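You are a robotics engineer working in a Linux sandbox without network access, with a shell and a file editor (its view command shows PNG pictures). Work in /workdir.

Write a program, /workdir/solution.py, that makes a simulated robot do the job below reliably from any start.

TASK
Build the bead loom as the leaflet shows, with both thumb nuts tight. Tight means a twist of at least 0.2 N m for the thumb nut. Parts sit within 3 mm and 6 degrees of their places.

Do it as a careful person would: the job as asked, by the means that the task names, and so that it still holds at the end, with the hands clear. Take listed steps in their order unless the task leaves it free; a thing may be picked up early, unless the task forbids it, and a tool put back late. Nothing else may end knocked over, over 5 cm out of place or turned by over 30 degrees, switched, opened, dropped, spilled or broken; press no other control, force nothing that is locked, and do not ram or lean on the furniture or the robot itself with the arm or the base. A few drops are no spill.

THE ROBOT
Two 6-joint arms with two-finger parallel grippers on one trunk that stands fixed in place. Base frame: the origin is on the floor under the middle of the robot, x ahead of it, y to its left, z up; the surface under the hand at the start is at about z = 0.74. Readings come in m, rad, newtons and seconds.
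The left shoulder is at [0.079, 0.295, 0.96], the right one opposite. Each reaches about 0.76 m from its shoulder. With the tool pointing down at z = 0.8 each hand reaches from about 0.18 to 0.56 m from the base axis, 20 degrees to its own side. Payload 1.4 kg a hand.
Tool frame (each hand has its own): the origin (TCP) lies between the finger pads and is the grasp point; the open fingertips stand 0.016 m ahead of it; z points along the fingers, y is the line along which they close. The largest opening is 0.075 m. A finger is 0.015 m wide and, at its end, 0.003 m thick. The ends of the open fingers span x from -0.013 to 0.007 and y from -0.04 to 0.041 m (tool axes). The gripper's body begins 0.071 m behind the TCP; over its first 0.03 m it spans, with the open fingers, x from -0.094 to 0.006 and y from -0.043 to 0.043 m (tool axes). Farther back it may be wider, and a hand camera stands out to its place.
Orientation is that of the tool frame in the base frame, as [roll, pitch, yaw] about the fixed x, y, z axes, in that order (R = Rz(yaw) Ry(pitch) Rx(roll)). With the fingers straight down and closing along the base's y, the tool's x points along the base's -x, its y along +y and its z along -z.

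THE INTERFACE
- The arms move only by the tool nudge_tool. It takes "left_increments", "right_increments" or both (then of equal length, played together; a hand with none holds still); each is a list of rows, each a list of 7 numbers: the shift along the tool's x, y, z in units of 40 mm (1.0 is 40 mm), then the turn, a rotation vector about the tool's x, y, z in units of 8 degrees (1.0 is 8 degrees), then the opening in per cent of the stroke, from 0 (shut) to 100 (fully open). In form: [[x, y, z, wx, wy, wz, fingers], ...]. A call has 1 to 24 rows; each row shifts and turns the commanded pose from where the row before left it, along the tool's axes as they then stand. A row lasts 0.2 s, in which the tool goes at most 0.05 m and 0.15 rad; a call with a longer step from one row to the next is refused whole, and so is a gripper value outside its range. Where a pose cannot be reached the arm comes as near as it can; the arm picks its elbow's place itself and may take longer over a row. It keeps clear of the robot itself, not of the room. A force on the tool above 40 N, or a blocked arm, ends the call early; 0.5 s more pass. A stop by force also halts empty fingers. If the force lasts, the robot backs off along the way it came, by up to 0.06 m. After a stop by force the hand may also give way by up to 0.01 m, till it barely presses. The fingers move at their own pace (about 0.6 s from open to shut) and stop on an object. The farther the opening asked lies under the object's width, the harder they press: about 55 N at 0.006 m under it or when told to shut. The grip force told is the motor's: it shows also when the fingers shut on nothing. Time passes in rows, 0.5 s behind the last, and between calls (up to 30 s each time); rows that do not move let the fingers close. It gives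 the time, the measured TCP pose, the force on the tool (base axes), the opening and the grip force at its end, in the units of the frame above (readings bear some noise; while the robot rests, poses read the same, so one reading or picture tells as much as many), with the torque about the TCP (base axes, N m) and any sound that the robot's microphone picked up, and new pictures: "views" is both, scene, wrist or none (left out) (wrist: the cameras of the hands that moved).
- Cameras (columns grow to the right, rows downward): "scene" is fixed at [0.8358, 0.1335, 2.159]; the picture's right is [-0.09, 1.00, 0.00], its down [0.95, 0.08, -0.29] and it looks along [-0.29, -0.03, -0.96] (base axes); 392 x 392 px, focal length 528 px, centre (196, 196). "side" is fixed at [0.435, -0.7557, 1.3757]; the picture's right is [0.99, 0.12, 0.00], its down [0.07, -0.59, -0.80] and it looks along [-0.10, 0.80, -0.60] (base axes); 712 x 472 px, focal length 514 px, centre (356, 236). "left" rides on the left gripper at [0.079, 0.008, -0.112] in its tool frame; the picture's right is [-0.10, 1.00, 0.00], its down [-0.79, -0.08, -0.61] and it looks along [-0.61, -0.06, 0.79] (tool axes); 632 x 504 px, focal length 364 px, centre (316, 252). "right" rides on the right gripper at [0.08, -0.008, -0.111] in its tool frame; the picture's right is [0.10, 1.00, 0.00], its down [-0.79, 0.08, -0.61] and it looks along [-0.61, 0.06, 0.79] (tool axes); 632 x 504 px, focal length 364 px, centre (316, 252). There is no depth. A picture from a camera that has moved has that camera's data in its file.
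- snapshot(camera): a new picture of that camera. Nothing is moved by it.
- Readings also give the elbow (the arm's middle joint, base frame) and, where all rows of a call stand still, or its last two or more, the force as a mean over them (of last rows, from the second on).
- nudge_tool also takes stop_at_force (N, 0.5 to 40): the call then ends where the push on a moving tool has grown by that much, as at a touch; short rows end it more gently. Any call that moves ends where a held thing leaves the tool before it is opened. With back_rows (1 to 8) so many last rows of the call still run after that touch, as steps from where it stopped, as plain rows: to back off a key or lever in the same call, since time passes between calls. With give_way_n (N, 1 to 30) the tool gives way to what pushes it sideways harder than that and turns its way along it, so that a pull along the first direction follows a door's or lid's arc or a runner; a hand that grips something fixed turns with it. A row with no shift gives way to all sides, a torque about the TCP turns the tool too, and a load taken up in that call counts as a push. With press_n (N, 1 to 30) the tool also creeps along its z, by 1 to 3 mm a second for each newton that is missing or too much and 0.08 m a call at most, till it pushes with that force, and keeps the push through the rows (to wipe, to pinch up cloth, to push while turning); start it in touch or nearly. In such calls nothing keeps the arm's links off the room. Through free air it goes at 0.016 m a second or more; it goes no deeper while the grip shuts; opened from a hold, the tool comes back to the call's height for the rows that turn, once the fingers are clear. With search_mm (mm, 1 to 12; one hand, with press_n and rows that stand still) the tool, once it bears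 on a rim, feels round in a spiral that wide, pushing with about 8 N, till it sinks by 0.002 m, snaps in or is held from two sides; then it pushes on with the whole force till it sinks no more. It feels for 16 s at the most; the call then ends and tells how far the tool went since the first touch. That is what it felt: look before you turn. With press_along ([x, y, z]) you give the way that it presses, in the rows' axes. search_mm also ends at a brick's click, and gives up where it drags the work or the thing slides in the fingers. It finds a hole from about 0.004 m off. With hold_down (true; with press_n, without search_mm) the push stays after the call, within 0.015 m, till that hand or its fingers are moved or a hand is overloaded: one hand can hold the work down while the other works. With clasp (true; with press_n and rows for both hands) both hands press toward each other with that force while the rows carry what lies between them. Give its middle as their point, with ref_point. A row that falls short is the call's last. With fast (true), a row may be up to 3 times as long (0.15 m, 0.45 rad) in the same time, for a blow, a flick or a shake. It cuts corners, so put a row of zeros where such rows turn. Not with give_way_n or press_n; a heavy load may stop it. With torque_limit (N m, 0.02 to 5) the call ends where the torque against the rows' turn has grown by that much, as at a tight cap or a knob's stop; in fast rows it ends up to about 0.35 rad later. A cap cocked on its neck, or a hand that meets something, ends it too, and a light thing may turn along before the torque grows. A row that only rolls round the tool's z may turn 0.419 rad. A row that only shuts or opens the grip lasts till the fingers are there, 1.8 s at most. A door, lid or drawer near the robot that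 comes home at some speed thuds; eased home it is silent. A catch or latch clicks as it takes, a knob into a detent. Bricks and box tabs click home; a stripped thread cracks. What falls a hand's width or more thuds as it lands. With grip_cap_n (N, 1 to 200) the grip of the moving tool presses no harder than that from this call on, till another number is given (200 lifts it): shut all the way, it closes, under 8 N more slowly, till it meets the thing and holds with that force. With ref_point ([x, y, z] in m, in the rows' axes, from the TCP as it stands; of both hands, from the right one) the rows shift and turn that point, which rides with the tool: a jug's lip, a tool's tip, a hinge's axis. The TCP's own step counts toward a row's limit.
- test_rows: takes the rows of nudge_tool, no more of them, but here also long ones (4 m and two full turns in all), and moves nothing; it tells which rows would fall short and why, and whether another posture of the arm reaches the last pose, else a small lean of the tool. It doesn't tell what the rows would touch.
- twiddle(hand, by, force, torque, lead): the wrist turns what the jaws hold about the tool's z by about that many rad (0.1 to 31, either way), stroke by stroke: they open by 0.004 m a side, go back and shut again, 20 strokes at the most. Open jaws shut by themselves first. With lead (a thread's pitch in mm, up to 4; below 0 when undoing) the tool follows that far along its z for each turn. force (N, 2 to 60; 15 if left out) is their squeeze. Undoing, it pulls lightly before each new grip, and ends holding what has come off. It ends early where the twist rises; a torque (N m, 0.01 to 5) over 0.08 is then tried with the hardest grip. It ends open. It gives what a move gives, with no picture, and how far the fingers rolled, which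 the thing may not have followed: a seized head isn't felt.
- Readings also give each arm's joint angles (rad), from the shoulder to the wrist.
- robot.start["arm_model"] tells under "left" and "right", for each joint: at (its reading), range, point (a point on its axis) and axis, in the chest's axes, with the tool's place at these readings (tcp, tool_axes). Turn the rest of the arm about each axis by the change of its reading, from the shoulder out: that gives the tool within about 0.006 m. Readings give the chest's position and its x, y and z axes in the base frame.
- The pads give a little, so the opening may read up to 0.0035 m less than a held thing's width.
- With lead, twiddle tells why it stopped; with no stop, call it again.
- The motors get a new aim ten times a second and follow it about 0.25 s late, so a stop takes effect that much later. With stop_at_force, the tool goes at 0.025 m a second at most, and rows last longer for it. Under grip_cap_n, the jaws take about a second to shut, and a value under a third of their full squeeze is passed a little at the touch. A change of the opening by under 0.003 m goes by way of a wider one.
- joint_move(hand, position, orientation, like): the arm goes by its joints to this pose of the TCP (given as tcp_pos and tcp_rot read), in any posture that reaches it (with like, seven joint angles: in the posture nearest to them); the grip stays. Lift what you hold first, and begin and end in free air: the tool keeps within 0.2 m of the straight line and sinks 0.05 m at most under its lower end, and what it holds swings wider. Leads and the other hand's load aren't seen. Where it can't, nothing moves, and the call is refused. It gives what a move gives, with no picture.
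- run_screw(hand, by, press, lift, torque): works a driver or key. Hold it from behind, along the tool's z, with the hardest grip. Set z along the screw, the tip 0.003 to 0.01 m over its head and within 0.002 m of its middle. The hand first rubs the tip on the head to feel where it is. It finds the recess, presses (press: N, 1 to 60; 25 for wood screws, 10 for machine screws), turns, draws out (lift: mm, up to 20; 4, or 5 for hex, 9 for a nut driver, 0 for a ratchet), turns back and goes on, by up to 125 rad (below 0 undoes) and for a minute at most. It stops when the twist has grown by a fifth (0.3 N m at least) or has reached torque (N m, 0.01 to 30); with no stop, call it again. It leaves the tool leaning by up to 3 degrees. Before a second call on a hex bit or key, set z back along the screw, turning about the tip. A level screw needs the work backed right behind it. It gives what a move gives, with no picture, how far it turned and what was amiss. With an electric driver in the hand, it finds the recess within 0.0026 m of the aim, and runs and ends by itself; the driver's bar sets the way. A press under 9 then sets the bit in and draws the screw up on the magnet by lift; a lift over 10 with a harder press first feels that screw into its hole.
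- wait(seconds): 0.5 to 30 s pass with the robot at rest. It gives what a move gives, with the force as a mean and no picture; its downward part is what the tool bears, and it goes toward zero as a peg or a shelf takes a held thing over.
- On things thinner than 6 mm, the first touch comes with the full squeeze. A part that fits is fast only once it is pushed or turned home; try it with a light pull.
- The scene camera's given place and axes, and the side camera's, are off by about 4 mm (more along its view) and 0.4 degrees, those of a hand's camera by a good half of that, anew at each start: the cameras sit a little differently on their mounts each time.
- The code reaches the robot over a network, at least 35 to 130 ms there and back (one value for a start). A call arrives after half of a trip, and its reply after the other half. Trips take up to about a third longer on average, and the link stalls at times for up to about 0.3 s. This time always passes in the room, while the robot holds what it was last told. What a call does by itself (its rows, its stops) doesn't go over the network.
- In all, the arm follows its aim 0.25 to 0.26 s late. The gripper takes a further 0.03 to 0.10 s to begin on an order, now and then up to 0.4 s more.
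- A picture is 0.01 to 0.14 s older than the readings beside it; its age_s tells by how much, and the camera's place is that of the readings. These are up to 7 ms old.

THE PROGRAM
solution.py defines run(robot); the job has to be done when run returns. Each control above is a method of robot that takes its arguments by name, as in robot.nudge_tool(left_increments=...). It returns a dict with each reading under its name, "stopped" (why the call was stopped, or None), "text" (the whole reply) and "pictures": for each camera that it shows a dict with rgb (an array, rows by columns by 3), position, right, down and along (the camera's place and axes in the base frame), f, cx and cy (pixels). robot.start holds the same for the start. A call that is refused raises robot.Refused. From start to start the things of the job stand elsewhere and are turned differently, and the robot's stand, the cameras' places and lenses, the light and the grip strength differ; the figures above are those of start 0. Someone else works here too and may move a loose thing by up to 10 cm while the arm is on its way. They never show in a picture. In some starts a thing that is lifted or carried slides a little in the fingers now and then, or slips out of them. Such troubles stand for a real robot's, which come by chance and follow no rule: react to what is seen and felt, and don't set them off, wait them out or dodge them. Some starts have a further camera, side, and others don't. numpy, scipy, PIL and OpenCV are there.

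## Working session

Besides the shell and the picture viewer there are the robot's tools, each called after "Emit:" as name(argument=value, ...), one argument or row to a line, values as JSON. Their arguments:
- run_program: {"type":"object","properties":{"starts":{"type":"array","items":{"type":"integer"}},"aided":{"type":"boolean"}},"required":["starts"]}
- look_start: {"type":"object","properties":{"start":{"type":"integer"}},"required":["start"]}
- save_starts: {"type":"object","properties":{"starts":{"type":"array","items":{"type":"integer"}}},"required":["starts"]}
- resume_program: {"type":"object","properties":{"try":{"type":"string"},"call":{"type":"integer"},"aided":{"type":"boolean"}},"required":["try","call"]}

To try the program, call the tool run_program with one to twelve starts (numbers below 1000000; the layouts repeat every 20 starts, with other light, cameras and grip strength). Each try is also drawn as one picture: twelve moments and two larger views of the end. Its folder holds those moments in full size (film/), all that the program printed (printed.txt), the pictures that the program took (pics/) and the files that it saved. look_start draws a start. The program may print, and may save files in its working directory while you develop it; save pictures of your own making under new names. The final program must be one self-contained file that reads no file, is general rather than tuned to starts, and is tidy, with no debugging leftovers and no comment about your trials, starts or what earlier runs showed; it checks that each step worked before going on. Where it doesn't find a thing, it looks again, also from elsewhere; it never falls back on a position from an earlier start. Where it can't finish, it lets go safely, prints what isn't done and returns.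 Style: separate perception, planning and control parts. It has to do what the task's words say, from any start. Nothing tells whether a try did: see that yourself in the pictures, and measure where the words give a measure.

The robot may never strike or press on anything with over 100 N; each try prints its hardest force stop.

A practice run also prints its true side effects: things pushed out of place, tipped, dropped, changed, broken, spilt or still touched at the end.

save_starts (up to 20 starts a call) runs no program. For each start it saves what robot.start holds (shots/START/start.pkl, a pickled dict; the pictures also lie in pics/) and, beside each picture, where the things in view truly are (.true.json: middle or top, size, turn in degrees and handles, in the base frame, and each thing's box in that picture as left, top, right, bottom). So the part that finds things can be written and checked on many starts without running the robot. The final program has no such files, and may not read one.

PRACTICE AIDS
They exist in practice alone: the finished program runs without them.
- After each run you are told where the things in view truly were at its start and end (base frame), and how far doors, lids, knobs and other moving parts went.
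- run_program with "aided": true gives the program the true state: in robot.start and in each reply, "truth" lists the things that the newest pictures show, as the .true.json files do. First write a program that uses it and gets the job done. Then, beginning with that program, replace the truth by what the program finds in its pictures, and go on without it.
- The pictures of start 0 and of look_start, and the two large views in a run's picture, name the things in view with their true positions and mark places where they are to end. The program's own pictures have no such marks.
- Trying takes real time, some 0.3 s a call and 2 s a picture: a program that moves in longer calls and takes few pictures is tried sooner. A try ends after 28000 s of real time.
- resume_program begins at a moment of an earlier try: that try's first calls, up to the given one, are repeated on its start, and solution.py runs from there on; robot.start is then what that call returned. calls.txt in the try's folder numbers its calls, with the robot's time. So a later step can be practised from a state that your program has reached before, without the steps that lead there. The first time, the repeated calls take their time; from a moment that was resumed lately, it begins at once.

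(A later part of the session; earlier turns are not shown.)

View /workdir/view/m.png

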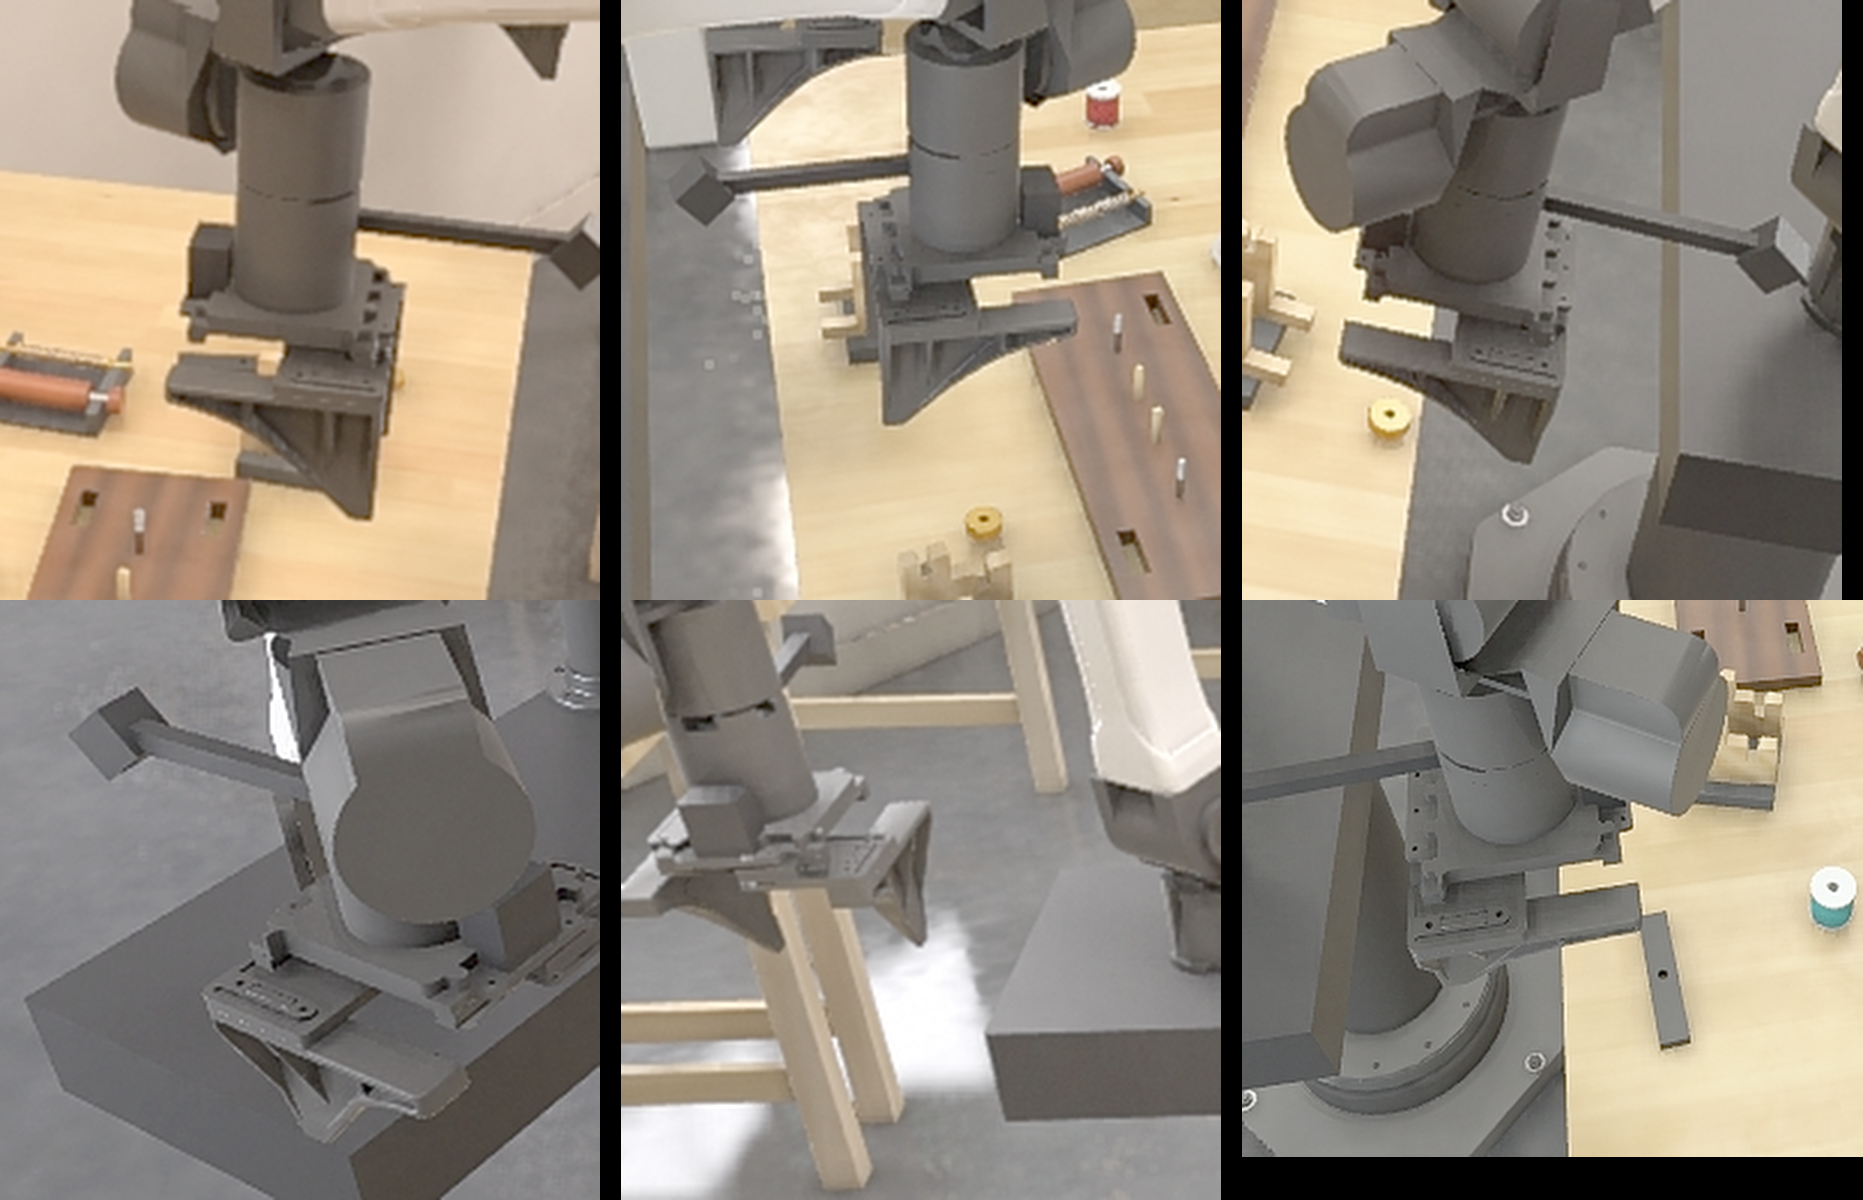

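```bash
cd /workdir; cat > dev/kin.py <<'EOF'
import numpy as np
from scipy.spatial.transform import Rotation as Ro
SIGN={'left':1.0,'right':-1.0}
LO=np.array([-2.58309,-1.53589,0.03491,-1.53589,0.03491,-2.05949])
HI=np.array([3.01942,2.05949,3.05433,1.53589,3.10669,2.05949])
def Rx(a): c,s=np.cos(a),np.sin(a); return np.array([[1,0,0],[0,c,-s],[0,s,c]])
def Ry(a): c,s=np.cos(a),np.sin(a); return np.array([[c,0,s],[0,1,0],[-s,0,c]])
def Rz(a): c,s=np.cos(a),np.sin(a); return np.array([[c,-s,0],[s,c,0],[0,0,1]])
DOWN=np.diag([-1.,1,-1])
def T(R=np.eye(3),p=(0,0,0)):
    M=np.eye(4); M[:3,:3]=R; M[:3,3]=p; return M
def inv(M): return T(M[:3,:3].T,-M[:3,:3].T@M[:3,3])
def chain(h,q):
    s=SIGN[h]
    A1=T(Rz(-s*q[0]),[0.06,0.3*s,0.96])
    A2=A1@T(Ry(q[1]),[0.02,0,0])
    A3=A2@T(Ry(q[2]-np.pi/2),[0,0,0.264])
    A4=A3@T(Ry(q[3]-np.pi/2),[0.245,0,0.06])
    A5=A4@T(Rx(s*(q[4]-np.pi/2)),[0,0,-0.074])
    A6=A5@T(Rz(s*q[5]))
    E=A6@T(DOWN,[-0.044,0,-0.1663])
    ax=[-s*A1[:3,2],A2[:3,1],A3[:3,1],A4[:3,1],s*A5[:3,0],s*A6[:3,2]]
    return [A1,A2,A3,A4,A5,A6],ax,E
def fk(h,q):
    return chain(h,q)[2]
def jac(h,q):
    A,ax,E=chain(h,q)
    return np.array([np.r_[np.cross(a,E[:3,3]-F[:3,3]),a] for F,a in zip(A,ax)]).T
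def ik(h,E):
    s=SIGN[h]
    W=E[:3,3]-E[:3,:3]@[0.044,0,0.1663]-[0.06,0.3*s,0.96]
    az=np.arctan2(W[1],W[0])
    R=Rz(-az)@E[:3,:3]@DOWN
    pitch,lean,roll=Ro.from_matrix(R).as_euler('YXZ')
    j4=np.array([np.hypot(W[0],W[1])-0.02,W[2]])+0.074*np.array([np.sin(pitch),np.cos(pitch)])
    L2=np.hypot(0.245,0.06); d=np.linalg.norm(j4)
    c=(d*d-0.264**2-L2**2)/(2*0.264*L2)
    if abs(c)>1: return None
    bend=np.arccos(c)
    q2=np.arctan2(j4[0],j4[1])-np.arctan2(L2*np.sin(bend),0.264+L2*c)
    q3=bend+np.arctan2(0.06,0.245)
    return np.array([-s*az,q2,q3,pitch+np.pi-q2-q3,np.pi/2+s*lean,s*roll])
def tcp(r,h): return T(Ro.from_euler('xyz',r[h+'_tcp_rot']).as_matrix(),r[h+'_tcp_pos'])
def joints(r,h): return np.array(r[h+'_joint angles'])[[0,1,3,4,5,6]]
def rows_to(A,B,g,step=0.035,turn=0.12,n=None):
    rv=Ro.from_matrix(A[:3,:3].T@B[:3,:3]).as_rotvec(); dp=B[:3,3]-A[:3,3]
    n=n or int(max(1,np.ceil(np.linalg.norm(dp)/step),np.ceil(np.linalg.norm(rv)/turn)))
    R=A[:3,:3].copy(); rows=[]
    for i in range(n):
        rows.append([float(v) for v in list(R.T@dp/n/0.04)+list(rv/n/np.radians(8))+[g]])
        R=R@Ro.from_rotvec(rv/n).as_matrix()
    return rows
if __name__=='__main__':
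    import pickle
    np.set_printoptions(precision=4,suppress=True,linewidth=200)
    for i in range(6):
        s=pickle.load(open(f'/workdir/shots/{i}/start.pkl','rb'))
        for h in SIGN:
            q=joints(s,h); E=tcp(s,h)
            print(h,(fk(h,q)-E)[:3,3]*1000,np.abs(fk(h,q)-E).max(),ik(h,E)-q, np.abs(ik(h,fk(h,q))-q).max())
EOF
python3 dev/kin.py
cat > solution.py <<'EOF'
import sys,time,pickle,os
sys.path.insert(0,'/workdir/dev')
from kin import *
np.set_printoptions(precision=1,suppress=True,linewidth=200)
def run(robot):
    t0=time.time()
    print(os.getcwd(),os.cpu_count())
    r=robot.start
    log=[]
    cmd={h:tcp(r,h) for h in SIGN}
    def go(h,B,g=100,still=1,tag='',**kw):
        nonlocal r
        rows=rows_to(cmd[h],B,g)+[[0]*6+[g]]*still
        r=robot.nudge_tool(**{h+'_increments':rows},**kw)
        cmd[h]=B
        E=tcp(r,h)
        print(tag,h,B[:3,3]*1000,'err',(E-B)[:3,3]*1000,'dq',(ik(h,E)-ik(h,B))*1000,'F',r[h+'_wrist_force'],r['stopped'],r['clock'],round(time.time()-t0,1))
        log.append((h,tag,B,{k:v for k,v in r.items() if k!='pictures'}))
    go('right',T(DOWN,[0.3,-0.35,0.95]))
    h='left'
    P=np.array([0.45,0.2,0.88])
    go(h,T(DOWN,P))
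    for k in range(3): go(h,T(DOWN,P),tag='still')
    for ax in range(3):
        e=np.eye(3)[ax]
        for d in [1,2,3,4,6,8,12,16,15,14,13,12,10,8,4,0,-4,-8,0]:
            go(h,T(DOWN,P+e*d/1000),tag='ax%d'%ax,still=0)
    rng=np.random.default_rng(0)
    for k in range(30):
        p=np.array([0.38,0.25,0.9])+rng.uniform(-1,1,3)*[0.1,0.12,0.04]
        go(h,T(Rz(rng.uniform(-1.2,0.3))@DOWN,p),tag='rand',still=k%3)
    r=robot.wait(seconds=3); print((tcp(r,h)-cmd[h])[:3,3]*1000)
    pickle.dump(log,open('log.pkl','wb'))
EOF
```

```text
left [ 0.0844 -0.1832  0.2703] 0.0009265548024821792 [-0.0007  0.0002  0.0009 -0.0003 -0.0004 -0.0003] 2.220446049250313e-16
right [ 0.4441 -0.0508 -0.0397] 0.0004732212256835129 [ 0.0008 -0.0007  0.0009  0.0003 -0.0002  0.0012] 1.1102230246251565e-15
left [ 0.1992 -0.2483 -0.0101] 0.0005984348318325994 [-0.0005 -0.0011  0.0012 -0.0003  0.0001 -0.001 ] 3.885780586188048e-16
right [ 0.3048 -0.0988  0.0304] 0.0024817484163507323 [-0.0002  0.0013 -0.0009  0.0022 -0.      0.0005] 4.440892098500626e-16
left [ 0.1881 -0.3128  0.2389] 0.0025939384881306865 [-0.0025  0.0009 -0.0002 -0.0002 -0.0018  0.    ] 2.220446049250313e-16
right [ 0.0092 -0.0511 -0.0145] 0.0014141654678244287 [ 0.     -0.0015  0.0014 -0.0013 -0.0003 -0.0004] 6.661338147750939e-16
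left [ 0.0304 -0.0977 -0.1586] 0.0008873073837985142 [-0.0006 -0.0006 -0.0002  0.0001 -0.0006 -0.001 ] 4.440892098500626e-16
right [-0.0047  0.0612  0.0794] 0.0006271849357077203 [-0.0005 -0.0002  0.0005 -0.0007 -0.0005  0.0001] 6.661338147750939e-16
left [-0.0529 -0.3833  0.433 ] 0.000521330458082702 [-0.0011 -0.0002  0.0021 -0.0014 -0.0002 -0.0007] 2.220446049250313e-16
right [-0.3827 -0.4024  0.0789] 0.001725122222120231 [ 0.002  -0.0016  0.0018 -0.0023  0.0002  0.0016] 2.498001805406602e-16
left [ 0.1039 -0.0543  0.1014] 0.0005934196416658476 [ 0.0001  0.0002  0.0002  0.0002  0.0003 -0.0005] 4.440892098500626e-16
right [ 0.0128 -0.4055 -0.1267] 0.00040551579348391265 [ 0.0012 -0.0005  0.0001  0.0008 -0.      0.0008] 4.440892098500626e-16
```

Emit:
run_program(
  starts=[0],
)

```text
start 0: the program ran to its end; ended at 116 s after 93 calls; force stops 0; side effects: none; picture: runs/003_start0/film.png
truly, at the start (base frame, m): loom base middle [0.484, 0.113, 0.766], turned -87.0 degrees; loom cheek middle [0.34, 0.316, 0.785], turned -28.0 degrees; loom cheek middle [0.318, 0.274, 0.785], turned -28.0 degrees; warp roller middle [0.477, 0.393, 0.76], turned -68.0 degrees; spring reed middle [0.496, 0.348, 0.76], turned -67.0 degrees; clamp bar middle [0.398, 0.493, 0.745], turned -55.0 degrees; teal thread spool middle [0.328, -0.241, 0.758], turned -130.0 degrees; loom cheek middle [0.388, -0.114, 0.785], turned -26.0 degrees; loom cheek middle [0.367, -0.157, 0.785], turned -26.0 degrees; warp roller middle [0.54, -0.146, 0.76], turned -113.0 degrees; spring reed middle [0.521, -0.191, 0.76], turned -113.0 degrees; clamp bar middle [0.444, -0.33, 0.745], turned 99.0 degrees; red thread spool middle [0.515, 0.507, 0.758], turned 176.0 degrees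; thumb nut middle [0.593, 0.283, 0.747], turned -158.0 degrees; thumb nut middle [0.351, 0.13, 0.747], turned -156.0 degrees; cheek stand middle [0.337, 0.291, 0.748], turned -28.0 degrees
truly, at the end (base frame, m): loom base middle [0.484, 0.113, 0.766], turned -87.0 degrees; loom cheek middle [0.34, 0.316, 0.785], turned -28.0 degrees; loom cheek middle [0.318, 0.274, 0.785], turned -28.0 degrees; warp roller middle [0.477, 0.393, 0.76], turned -68.0 degrees; spring reed middle [0.496, 0.348, 0.76], turned -67.0 degrees; clamp bar middle [0.398, 0.493, 0.745], turned -55.0 degrees; teal thread spool middle [0.328, -0.241, 0.758], turned -130.0 degrees; loom cheek middle [0.388, -0.114, 0.785], turned -26.0 degrees; loom cheek middle [0.367, -0.157, 0.785], turned -26.0 degrees; warp roller middle [0.54, -0.146, 0.76], turned -113.0 degrees; spring reed middle [0.521, -0.191, 0.76], turned -113.0 degrees; clamp bar middle [0.444, -0.33, 0.745], turned 99.0 degrees; red thread spool middle [0.515, 0.507, 0.758], turned 176.0 degrees; thumb nut middle [0.593, 0.283, 0.747], turned -158.0 degrees; thumb nut middle [0.351, 0.13, 0.747], turned -156.0 degrees; cheek stand middle [0.337, 0.291, 0.748], turned -28.0 degrees
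r [-6.   1.2  1.1] dq [  3.8 -13.7  18.    8.   -1.  -16.6] F [-4.7, 0.8, -0.7] None 76.6 60.9
rand left [358.3 343.7 878.2] err [ 0.1  0.7 -4.5] dq [ 0.7 22.4 -8.4  3.4  4.9 -2.7] F [2.6, 0.4, 0.5] None 78.7 62.5
rand left [296.8 329.8 923. ] err [ 5.9 -0.3 -2.4] dq [ -1.9  17.5  -9.3 -21.4   3.2  41.5] F [2.5, 0.0, 0.4] None 80.3 63.9
rand left [455.3 144.1 886.9] err [ 1.6 -1.3  2.6] dq [  1.4 -15.6  14.2 -17.5  -1.7 -10.5] F [-4.4, 2.5, -1.3] None 82.7 66.3
rand left [370.1 321.1 878.5] err [-0.4  0.8 -3.6] dq [ -1.7  22.5 -12.4   9.4   2.8   9.8] F [3.1, -0.4, 0.6] None 84.9 67.9
rand left [360.9 177.6 867.3] err [-6.1  4.9  1.2] dq [ -0.1 -24.3  31.2  -2.9  -1.6 -56.2] F [-2.7, 0.7, 0.0] None 86.9 69.6
rand left [339.7 291.3 876. ] err [-0.8 -0.4 -4.8] dq [  5.7  23.1  -6.1   3.1   3.7 -13.9] F [3.2, -0.1, -1.2] None 88.7 71.5
rand left [353.  155.3 910.3] err [-2.7  2.   1.4] dq [ -3.1 -22.4  24.2 -12.3  -3.5 -10.3] F [-3.1, 1.7, -1.0] None 90.8 73.2
rand left [368.1 359.1 900. ] err [-2.4 -5.6 -2.8] dq [11.8 15.9 -6.4 10.   5.2 71.5] F [1.3, 1.0, 0.3] None 92.8 74.7
rand left [404.  368.8 935.9] err [ 1.3 -0.6 -0.8] dq [  4.8 -13.7  21.2 -25.2   3.7  -8.8] F [-3.8, -0.7, -1.6] None 94.1 76.2
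rand left [431.5 249.4 902.3] err [-4.5  2.3  1.9] dq [ -2.3 -10.5  11.    9.5   0.7 -17.6] F [-4.2, 1.3, -1.7] None 96.1 77.8
rand left [362.9 306.3 916.9] err [-0.7  0.9 -3.3] dq [  0.5  17.8  -7.    7.8   3.  -14. ] F [2.5, -0.3, 0.4] None 97.4 78.9
rand left [303.  305.  934.2] err [ 4.3 -0.7 -1.1] dq [  7.8  11.3  -9.   -8.9   2.8 -12.5] F [2.0, -0.6, 0.7] None 98.6 79.8
rand left [282.9 337.3 938.5] err [ 4.9  1.  -0.6] dq [  0.8  12.8 -11.8  -7.8   4.    7.6] F [2.8, -0.7, 0.0] None 100.0 81.2
rand left [309.8 363.4 931.2] err [-7.3 -2.3 -0.5] dq [  1.5 -16.6  22.9   5.    5.4  28.5] F [-2.1, -1.4, -0.6] None 101.1 82.1
rand left [376.  185.8 924.2] err [-2.3  0.3  0.7] dq [  1.9 -21.6  25.5 -18.4  -2.4 -17.8] F [-3.7, 1.8, -0.1] None 103.1 83.6
rand left [333.2 259.3 895.4] err [-0.6 -1.  -3.4] dq [ 4.2 18.3 -5.6  4.8  2.4  8.2] F [2.9, -0.2, 0.7] None 104.7 84.8
rand left [288.1 305.7 909.1] err [ 3.9  0.2 -1.7] dq [ -6.8  18.6 -10.9 -13.5   1.5  44. ] F [2.3, -0.6, 1.0] None 107.7 87.3
rand left [423.8 133.8 920.6] err [0.5 2.7 1.7] dq [ -6.3 -17.6  20.9 -15.2  -3.8 -17. ] F [-4.2, 2.7, -2.0] None 110.0 88.9
rand left [465.8 145.9 927.3] err [-1.7  1.6  3.2] dq [ -3.8 -29.2  37.2 -20.9  -3.   10.6] F [-4.5, 2.1, -0.7] None 112.5 90.8
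[-1.6  1.4  3.1]
```

```bash
cd /workdir; cat $(ls -d runs/* | tail -1)/printed.txt
```

```text
/workdir/runs/003_start0 2
 right [ 300. -350.  950.] err [-5.9  2.4  0.8] dq [ 7.9 -8.8  9.3 15.3  9.1 22.5] F [-2.6, 2.0, -1.4] None 2.8 1.4
 left [450. 200. 880.] err [-5.2 -1.8  1.4] dq [  5.  -14.7  20.7   0.7  -2.2  13.5] F [-4.2, 0.2, -1.3] None 4.6 2.7
still left [450. 200. 880.] err [-4.1 -2.1  2. ] dq [  5.9 -14.   16.4   0.7  -0.3  13.5] F [-5.3, 0.9, -0.6] None 5.6 3.3
still left [450. 200. 880.] err [-4. -2.  2.] dq [  5.6 -13.7  15.8   0.9  -0.3  13.2] F [-5.1, 1.0, -0.7] None 6.6 4.5
still left [450. 200. 880.] err [-3.9 -2.   2. ] dq [  5.4 -13.3  15.2   1.2  -0.3  14. ] F [-4.9, -0.3, -1.2] None 7.6 5.0
ax0 left [451. 200. 880.] err [-4.3 -1.7  2.2] dq [  4.5 -18.1  22.2  -3.5  -1.8  12.1] F [-4.6, 1.0, -1.3] None 8.4 5.6
ax0 left [452. 200. 880.] err [-3.2 -1.6  3.2] dq [  4.2 -18.4  18.   -2.9  -0.8  10.8] F [-4.0, 0.0, -0.9] None 9.3 6.2
ax0 left [453. 200. 880.] err [-1.8 -2.   3.5] dq [  4.1 -19.1  17.   -7.5  -1.4  10.7] F [-4.8, 0.1, -1.4] None 10.1 6.8
ax0 left [454. 200. 880.] err [-1.6 -1.7  4. ] dq [  3.4 -19.9  16.4  -7.   -1.2  10. ] F [-5.7, 1.0, -0.1] None 10.9 7.3
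ax0 left [456. 200. 880.] err [-0.7 -1.6  4.5] dq [  2.4 -21.3  16.2  -9.8  -2.2   8.9] F [-4.9, 1.7, -1.0] None 11.7 8.4
ax0 left [458. 200. 880.] err [-0.3 -2.1  3.8] dq [  3.2 -18.7  14.7 -10.9  -2.2   9.8] F [-4.4, 1.0, -1.2] None 12.5 9.0
ax0 left [462. 200. 880.] err [-0.5 -2.9  4.4] dq [  5.2 -21.6  17.2 -12.5  -1.8  11.7] F [-5.2, 1.3, -1.1] None 13.3 9.5
ax0 left [466. 200. 880.] err [-0.6 -2.7  4.1] dq [  4.7 -22.4  20.2 -14.6  -1.8  11.3] F [-5.0, 0.4, -0.9] None 14.1 10.1
ax0 left [465. 200. 880.] err [-0.2 -2.7  4.4] dq [  4.9 -15.4   7.3  -4.4  -0.8  11.5] F [-3.7, 0.2, -1.1] None 14.9 10.7
ax0 left [464. 200. 880.] err [ 0.8 -2.6  4.5] dq [  4.2 -10.7  -1.2  -0.6  -0.8  10.8] F [-1.4, 0.0, 0.2] None 15.7 11.2
ax0 left [463. 200. 880.] err [ 1.8 -2.6  4.4] dq [ 3.2 -8.8 -4.5 -1.6 -2.3  9.8] F [-0.7, 0.0, -0.3] None 16.6 11.8
ax0 left [462. 200. 880.] err [ 2.7 -2.6  4.4] dq [  2.8  -4.5 -12.    1.6  -2.3   9.4] F [1.7, 0.0, 0.8] None 17.4 12.9
ax0 left [460. 200. 880.] err [ 1.7 -1.6  2. ] dq [  1.7   3.3 -14.4   6.8  -0.6   8.3] F [1.6, -0.7, 0.4] None 18.2 13.5
ax0 left [458. 200. 880.] err [-0.3 -0.7 -1.8] dq [  0.8  11.8 -11.4   9.8  -0.7   7.3] F [2.4, -2.1, 1.7] None 19.0 14.1
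ax0 left [454. 200. 880.] err [-1.5  0.4 -7.8] dq [ -0.9  27.8 -11.9  10.7  -0.5   5.6] F [4.5, -1.0, 0.2] None 19.8 14.6
ax0 left [450. 200. 880.] err [-1.4  1.2 -9. ] dq [ -3.1  32.6 -14.1  12.   -1.4   3.4] F [4.9, -1.7, -0.3] None 20.6 15.2
ax0 left [446. 200. 880.] err [-1.7  1.6 -8. ] dq [-3.9 27.7 -9.7 10.3 -1.9  1.6] F [4.8, -0.5, -0.1] None 21.4 15.8
ax0 left [442. 200. 880.] err [-2.2  1.8 -8.5] dq [-4.1 27.9 -7.2  9.6 -2.4 -0.6] F [4.2, -1.0, 1.2] None 22.2 16.3
ax0 left [450. 200. 880.] err [-4.2  1.5 -5. ] dq [ -2.   -4.2  29.2 -13.9  -0.9   2.6] F [-2.7, 0.5, -2.2] None 23.0 17.5
ax1 left [450. 201. 880.] err [-2.5  0.6 -3.8] dq [ -1.5  -1.7  19.4 -11.   -2.    5.1] F [-2.8, 0.1, -1.2] None 23.9 18.1
ax1 left [450. 202. 880.] err [-2.4 -0.3 -3.7] dq [  0.9  -2.4  19.8 -12.4  -0.7   7.5] F [-2.6, 0.6, -1.1] None 24.7 18.6
ax1 left [450. 203. 880.] err [-2.3 -1.2 -3.7] dq [  2.9  -1.   17.5 -11.5  -0.7   9.5] F [-0.7, -0.2, 0.0] None 25.5 19.2
ax1 left [450. 204. 880.] err [-2.3 -1.5 -3.6] dq [  3.5  -0.8  16.8 -11.   -0.7  10.1] F [-3.9, 0.4, -1.3] None 26.3 19.7
ax1 left [450. 206. 880.] err [-2.  -1.2 -3.3] dq [ 2.2  1.9 11.3 -6.4 -1.9  8.8] F [-2.4, -0.7, -0.4] None 27.1 20.3
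ax1 left [450. 208. 880.] err [-1.5 -1.1 -3.3] dq [ 1.8  4.   7.8 -5.  -1.9  8.4] F [-1.4, -0.7, -1.6] None 27.9 20.9
ax1 left [450. 212. 880.] err [-0.6 -1.8 -3.2] dq [ 3.2  6.4  2.9 -4.3 -0.7 11.8] F [-0.1, 0.4, 0.1] None 28.7 21.9
ax1 left [450. 216. 880.] err [ 0.2 -1.5 -3.3] dq [ 2.2  9.6 -2.1 -2.5 -0.6 10.8] F [1.8, -1.1, 0.1] None 29.5 22.4
ax1 left [450. 215. 880.] err [ 0.2 -0.3 -3.3] dq [-0.3  8.7 -0.5 -3.1 -0.6  6.3] F [2.7, 0.3, -0.1] None 30.3 23.0
ax1 left [450. 214. 880.] err [ 0.1  0.2 -3.3] dq [-1.4  7.8  0.9 -3.7 -0.6  5.2] F [2.3, -0.7, 0.2] None 31.1 23.5
ax1 left [450. 213. 880.] err [ 0.   1.1 -3.3] dq [-3.3  6.6  3.  -4.6 -0.6  3.3] F [1.2, 0.1, 0.5] None 31.9 24.0
ax1 left [450. 212. 880.] err [-0.2  1.4 -3.5] dq [-3.7  5.7  5.3 -6.  -0.4  1.9] F [2.0, 0.7, -0.8] None 32.8 24.6
ax1 left [450. 210. 880.] err [-0.3  2.7 -3.3] dq [-6.3  4.   7.4 -6.3 -0.4 -2.8] F [0.1, -0.3, 0.0] None 33.6 25.2
ax1 left [450. 208. 880.] err [-0.2  3.8 -3.1] dq [-8.7  4.4  6.1 -4.4 -0.6 -7.1] F [-0.7, 0.5, -0.2] None 34.4 26.3
ax1 left [450. 204. 880.] err [-1.3  4.1 -3.2] dq [ -8.4  -1.7  16.7 -10.1  -1.4 -14. ] F [-2.2, -0.5, -1.2] None 35.2 27.0
ax1 left [450. 200. 880.] err [-2.   3.8 -2.9] dq [ -7.4  -4.9  20.9 -11.2  -1.5 -13. ] F [-3.1, 0.0, -1.8] None 36.0 27.6
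ax1 left [450. 196. 880.] err [-2.   3.7 -1.8] dq [ -7.4  -8.2  21.7 -11.   -2.2 -12.9] F [-3.0, 0.5, -1.1] None 36.8 28.1
ax1 left [450. 192. 880.] err [-2.   4.2 -0.7] dq [ -8.1 -12.9  24.8 -12.3  -1.6 -13.7] F [-3.8, 1.6, -0.7] None 37.6 28.7
ax1 left [450. 200. 880.] err [-1.3 -2.  -0.7] dq [ 4.5 -3.5  8.8 -5.7 -1.6  4.1] F [-1.5, 0.2, -0.1] None 38.4 29.3
ax2 left [450. 200. 881.] err [-1.2 -1.9 -1.7] dq [ 4.2 -2.6 11.2 -9.  -1.6  3.8] F [-1.3, 0.2, -0.7] None 39.2 30.0
ax2 left [450. 200. 882.] err [-1.2 -1.8 -2.7] dq [  4.   -2.   14.3 -12.6  -1.6   3.6] F [-1.3, 0.0, -0.2] None 40.1 31.1
ax2 left [450. 200. 883.] err [-1.7 -1.5 -3.5] dq [  3.4  -1.9  17.5 -14.1  -2.    3. ] F [-1.7, 1.2, 0.3] None 40.9 31.7
ax2 left [450. 200. 884.] err [-2.8 -1.2 -4.2] dq [  3.3  -0.9  19.6 -12.   -2.2   2.7] F [-3.7, 0.7, -1.8] None 41.7 32.4
ax2 left [450. 200. 886.] err [-3.9 -0.9 -5.7] dq [  3.7  -1.5  27.1 -15.5  -0.7   4. ] F [-3.4, -0.3, -1.3] None 42.5 33.0
ax2 left [450. 200. 888.] err [-3.5 -1.  -5.7] dq [  3.7   0.2  24.3 -14.4  -0.7   4.1] F [-3.0, 0.9, -1.7] None 43.3 33.6
ax2 left [450. 200. 892.] err [-3.7 -1.1 -7.8] dq [  3.8   2.4  29.2 -19.6  -1.2   4.2] F [-2.1, 0.6, -2.0] None 44.1 34.2
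ax2 left [450. 200. 896.] err [-3.2 -1.1 -7.9] dq [  3.6   4.1  26.6 -18.7  -1.2   4. ] F [-2.3, 0.8, -2.8] None 44.9 34.8
ax2 left [450. 200. 895.] err [-4.  -1.  -6.6] dq [ 4.1  4.8 21.2 -9.5 -0.2  4.5] F [-2.0, 0.0, -1.4] None 45.7 35.9
ax2 left [450. 200. 894.] err [-3.9 -1.  -5.6] dq [ 4.1  4.8 17.2 -5.5 -0.2  4.5] F [-2.6, -0.1, -1.1] None 46.5 36.6
ax2 left [450. 200. 893.] err [-3.6 -0.9 -4.6] dq [ 3.2  2.9 16.  -4.9 -1.6  3.5] F [-1.2, 0.8, -1.1] None 47.4 37.2
ax2 left [450. 200. 892.] err [-3.5 -0.9 -3.6] dq [ 3.1  2.8 12.1 -0.9 -1.6  3.5] F [-1.6, 0.4, -0.6] None 48.2 37.8
ax2 left [450. 200. 890.] err [-3.5 -0.9 -1.6] dq [ 3.1  1.9  5.8  6.4 -1.6  3.5] F [0.6, -1.0, -0.3] None 49.0 38.4
ax2 left [450. 200. 888.] err [-2.7 -1.   0.2] dq [ 3.1  1.3 -0.9 10.8 -1.   4.6] F [1.6, -0.3, 0.6] None 49.8 38.9
ax2 left [450. 200. 884.] err [ 0.1 -1.6  3.2] dq [ 2.9 -2.4 -9.1  9.1 -1.1  4.5] F [2.1, -1.0, -0.5] None 50.6 39.3
ax2 left [450. 200. 880.] err [-0.2 -1.4  3.8] dq [ 2.6 -4.5 -7.9 10.1 -1.1  4.2] F [2.0, -1.1, 1.5] None 51.4 40.4
ax2 left [450. 200. 876.] err [-0.3 -1.5  4.3] dq [ 3.  -7.5 -5.1  8.4 -0.6  4.6] F [1.0, -0.3, 0.5] None 52.2 41.0
ax2 left [450. 200. 872.] err [ 0.5 -1.6  6.3] dq [  3.3 -10.9  -8.2  10.    0.5   4.9] F [1.4, -0.3, 1.1] None 53.0 41.5
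ax2 left [450. 200. 880.] err [ 0.1 -1.4 -1.5] dq [  2.7  -3.   10.2 -12.5  -0.4   4.3] F [-3.3, 0.1, -1.5] None 53.8 42.1
rand left [407.4 194.7 863.3] err [-3.9  2.1 -5.7] dq [ -5.6  26.7 -13.4  19.   -0.8  44.3] F [3.4, -0.4, 0.0] None 56.5 43.7
rand left [442.7 349.1 908.5] err [-1.1  1.4  3.2] dq [ -0.9 -24.2  23.8 -16.7   2.8 -16.7] F [-5.0, -0.2, -0.3] None 59.1 45.8
rand left [388.7 354.4 925.3] err [-0.6  2.6 -3.9] dq [ -6.7  22.2 -11.8   9.5   3.4  12.7] F [2.9, -0.3, 0.4] None 62.1 47.7
rand left [451.5 138.1 918.4] err [2.9 2.4 3. ] dq [ -5.5 -40.9  54.3 -48.   -2.4 -39.3] F [-3.1, 1.9, -1.4] None 64.1 49.9
rand left [452.6 260.  884. ] err [-1.   0.7 -7.8] dq [ -0.4  32.9 -18.5  16.4   0.2  -9.9] F [3.2, 0.2, -0.3] None 65.7 51.1
rand left [285.7 159.8 913.6] err [ 1.2 -0.1 -2.9] dq [ -2.6  18.1  -7.1   0.2  -4.7 -14. ] F [2.8, -1.3, 1.1] None 67.9 52.9
rand left [403.1 222.1 939.8] err [1.2 0.  0. ] dq [  2.7 -23.   29.1 -36.4   0.7 -27.1] F [-2.6, 1.6, -1.8] None 69.5 54.8
rand left [417.1 286.1 915.1] err [ 1.6 -1.3  8.1] dq [  1.7 -14.6 -13.3   8.8   1.7  20.8] F [-0.1, -0.8, 1.4] None 71.9 56.8
rand left [307.  303.2 902. ] err [ 1.5 -0.9 -0.7] dq [  3.4  24.  -20.3  14.3   2.5   8.5] F [3.4, -0.7, 0.1] None 73.7 58.2
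rand left [377.2 343.5 934.7] err [ 2.1 -2.4 -0.9] dq [  8.1 -21.8  29.  -40.6   4.2  17. ] F [-2.6, -0.1, -0.8] None 75.0 59.7
rand left [394.3 207.2 907.5] err [-6.   1.2  1.1] dq [  3.8 -13.7  18.    8.   -1.  -16.6] F [-4.7, 0.8, -0.7] None 76.6 60.9
rand left [358.3 343.7 878.2] err [ 0.1  0.7 -4.5] dq [ 0.7 22.4 -8.4  3.4  4.9 -2.7] F [2.6, 0.4, 0.5] None 78.7 62.5
rand left [296.8 329.8 923. ] err [ 5.9 -0.3 -2.4] dq [ -1.9  17.5  -9.3 -21.4   3.2  41.5] F [2.5, 0.0, 0.4] None 80.3 63.9
rand left [455.3 144.1 886.9] err [ 1.6 -1.3  2.6] dq [  1.4 -15.6  14.2 -17.5  -1.7 -10.5] F [-4.4, 2.5, -1.3] None 82.7 66.3
rand left [370.1 321.1 878.5] err [-0.4  0.8 -3.6] dq [ -1.7  22.5 -12.4   9.4   2.8   9.8] F [3.1, -0.4, 0.6] None 84.9 67.9
rand left [360.9 177.6 867.3] err [-6.1  4.9  1.2] dq [ -0.1 -24.3  31.2  -2.9  -1.6 -56.2] F [-2.7, 0.7, 0.0] None 86.9 69.6
rand left [339.7 291.3 876. ] err [-0.8 -0.4 -4.8] dq [  5.7  23.1  -6.1   3.1   3.7 -13.9] F [3.2, -0.1, -1.2] None 88.7 71.5
rand left [353.  155.3 910.3] err [-2.7  2.   1.4] dq [ -3.1 -22.4  24.2 -12.3  -3.5 -10.3] F [-3.1, 1.7, -1.0] None 90.8 73.2
rand left [368.1 359.1 900. ] err [-2.4 -5.6 -2.8] dq [11.8 15.9 -6.4 10.   5.2 71.5] F [1.3, 1.0, 0.3] None 92.8 74.7
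rand left [404.  368.8 935.9] err [ 1.3 -0.6 -0.8] dq [  4.8 -13.7  21.2 -25.2   3.7  -8.8] F [-3.8, -0.7, -1.6] None 94.1 76.2
rand left [431.5 249.4 902.3] err [-4.5  2.3  1.9] dq [ -2.3 -10.5  11.    9.5   0.7 -17.6] F [-4.2, 1.3, -1.7] None 96.1 77.8
rand left [362.9 306.3 916.9] err [-0.7  0.9 -3.3] dq [  0.5  17.8  -7.    7.8   3.  -14. ] F [2.5, -0.3, 0.4] None 97.4 78.9
rand left [303.  305.  934.2] err [ 4.3 -0.7 -1.1] dq [  7.8  11.3  -9.   -8.9   2.8 -12.5] F [2.0, -0.6, 0.7] None 98.6 79.8
rand left [282.9 337.3 938.5] err [ 4.9  1.  -0.6] dq [  0.8  12.8 -11.8  -7.8   4.    7.6] F [2.8, -0.7, 0.0] None 100.0 81.2
rand left [309.8 363.4 931.2] err [-7.3 -2.3 -0.5] dq [  1.5 -16.6  22.9   5.    5.4  28.5] F [-2.1, -1.4, -0.6] None 101.1 82.1
rand left [376.  185.8 924.2] err [-2.3  0.3  0.7] dq [  1.9 -21.6  25.5 -18.4  -2.4 -17.8] F [-3.7, 1.8, -0.1] None 103.1 83.6
rand left [333.2 259.3 895.4] err [-0.6 -1.  -3.4] dq [ 4.2 18.3 -5.6  4.8  2.4  8.2] F [2.9, -0.2, 0.7] None 104.7 84.8
rand left [288.1 305.7 909.1] err [ 3.9  0.2 -1.7] dq [ -6.8  18.6 -10.9 -13.5   1.5  44. ] F [2.3, -0.6, 1.0] None 107.7 87.3
rand left [423.8 133.8 920.6] err [0.5 2.7 1.7] dq [ -6.3 -17.6  20.9 -15.2  -3.8 -17. ] F [-4.2, 2.7, -2.0] None 110.0 88.9
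rand left [465.8 145.9 927.3] err [-1.7  1.6  3.2] dq [ -3.8 -29.2  37.2 -20.9  -3.   10.6] F [-4.5, 2.1, -0.7] None 112.5 90.8
[-1.6  1.4  3.1]
```

```bash
cd /workdir; cat >> dev/kin.py <<'EOF'
def cam_mount(h):
    s=SIGN[h]
    R=np.array([[-0.0975*s,0.9952,0],[-0.787,-0.077*s,-0.612],[-0.609,-0.0597*s,0.7908]]).T
    U,_,V=np.linalg.svd(R)
    return T(U@V,[0.0795,0.0079*s,-0.1114])
def tool_rot(head,tilt=0,side=0):
    return Rz(np.radians(head))@Ry(-np.radians(tilt))@Rx(np.radians(side))@DOWN
def look_at(h,P,head,tilt,dist,px=(316,160),side=0):
    R=tool_rot(head,tilt,side); C=cam_mount(h)
    d=np.array([(px[0]-316)/364,(px[1]-252)/364,1]); d/=np.linalg.norm(d)
    return T(R,np.array(P)-R@(C[:3,3]+C[:3,:3]@d*dist))
def reachable(h,E,m=0.05):
    q=ik(h,E)
    return q is not None and (q>LO+m).all() and (q<HI-m).all() and q[2]>0.5
EOF
cat > solution.py <<'EOF'
import sys,time,pickle,os
sys.path.insert(0,'/workdir/dev')
from kin import *
np.set_printoptions(precision=1,suppress=True,linewidth=200)
def run(robot):
    t0=time.time()
    print('wall',t0)
    r=robot.start
    log=[]
    cmd={h:tcp(r,h) for h in SIGN}
    def go(h,B,g=100,still=0,tag='',**kw):
        nonlocal r
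        rows=rows_to(cmd[h],B,g,0.045,0.14)+[[0]*6+[g]]*still
        while len(rows)>24:
            robot.nudge_tool(**{h+'_increments':rows[:24]}); rows=rows[24:]
        r=robot.nudge_tool(**{h+'_increments':rows},**kw)
        cmd[h]=B
        E=tcp(r,h)
        print(tag,h,B[:3,3]*1000,'err',(E-B)[:3,3]*1000,'dq',(ik(h,E)-ik(h,B))*1000,r['stopped'],r['clock'],round(time.time()-t0,1))
        log.append((h,tag,B,r))
    things=r['truth'] if isinstance(r['truth'],list) else r['truth']['things']
    go('left',T(DOWN,[0.25,0.5,0.95]))
    go('right',T(DOWN,[0.3,-0.3,0.95]))
    h='right'
    def near(name): 
        return min([t for t in things if name in t['name']],key=lambda t:np.hypot(t['centre'][0]-0.38,t['centre'][1]+0.25))
    def views(tag,P,lst,zmin=0.87):
        for head,tilt,dist in lst:
            while True:
                E=look_at(h,P,head,tilt,dist)
                camz=(E@cam_mount(h))[2,3]
                if E[2,3]>=zmin and camz>0.87: break
                dist+=0.005
            if reachable(h,E) and E[0,3]>0.22:
                go(h,E,tag=tag,still=1,views='wrist')
            else: print('skip',tag,head,tilt,dist)
    b=near('base'); c=np.array(b['centre']); u=Rz(np.radians(b['yaw']))[:,0]; u*=-np.sign(u[1])
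    views('baseend',c+u*0.11-[0,0,0.01],[(90,0,0.2),(60,0,0.2),(30,0,0.2),(0,0,0.2),(-30,0,0.2),(0,20,0.2),(45,20,0.2),(90,20,0.2),(45,-15,0.2),(0,-15,0.2)])
    views('base',c-[0,0,0.01],[(90,0,0.3),(45,0,0.3),(20,10,0.3),(60,20,0.3),(60,20,0.2)])
    ch=near('cheek'); 
    views('cheek',ch['centre'],[(90,0,0.2),(90,30,0.2),(60,35,0.2),(45,15,0.2),(0,0,0.2),(0,25,0.2),(-30,0,0.2),(-60,10,0.2),(-70,30,0.2)])
    views('roller',near('roller')['centre'],[(90,0,0.2),(70,30,0.2),(45,15,0.2),(0,0,0.2),(0,25,0.2),(-30,10,0.2)])
    for n in ['bar','spool','nut']:
        views(n,near(n)['centre'],[(60,0,0.16),(0,0,0.16),(0,25,0.16),(-45,10,0.16)],zmin=0.85)
    pickle.dump(log,open('log.pkl','wb'))
    print('wall',time.time())
EOF
```

```text
(no output)
```

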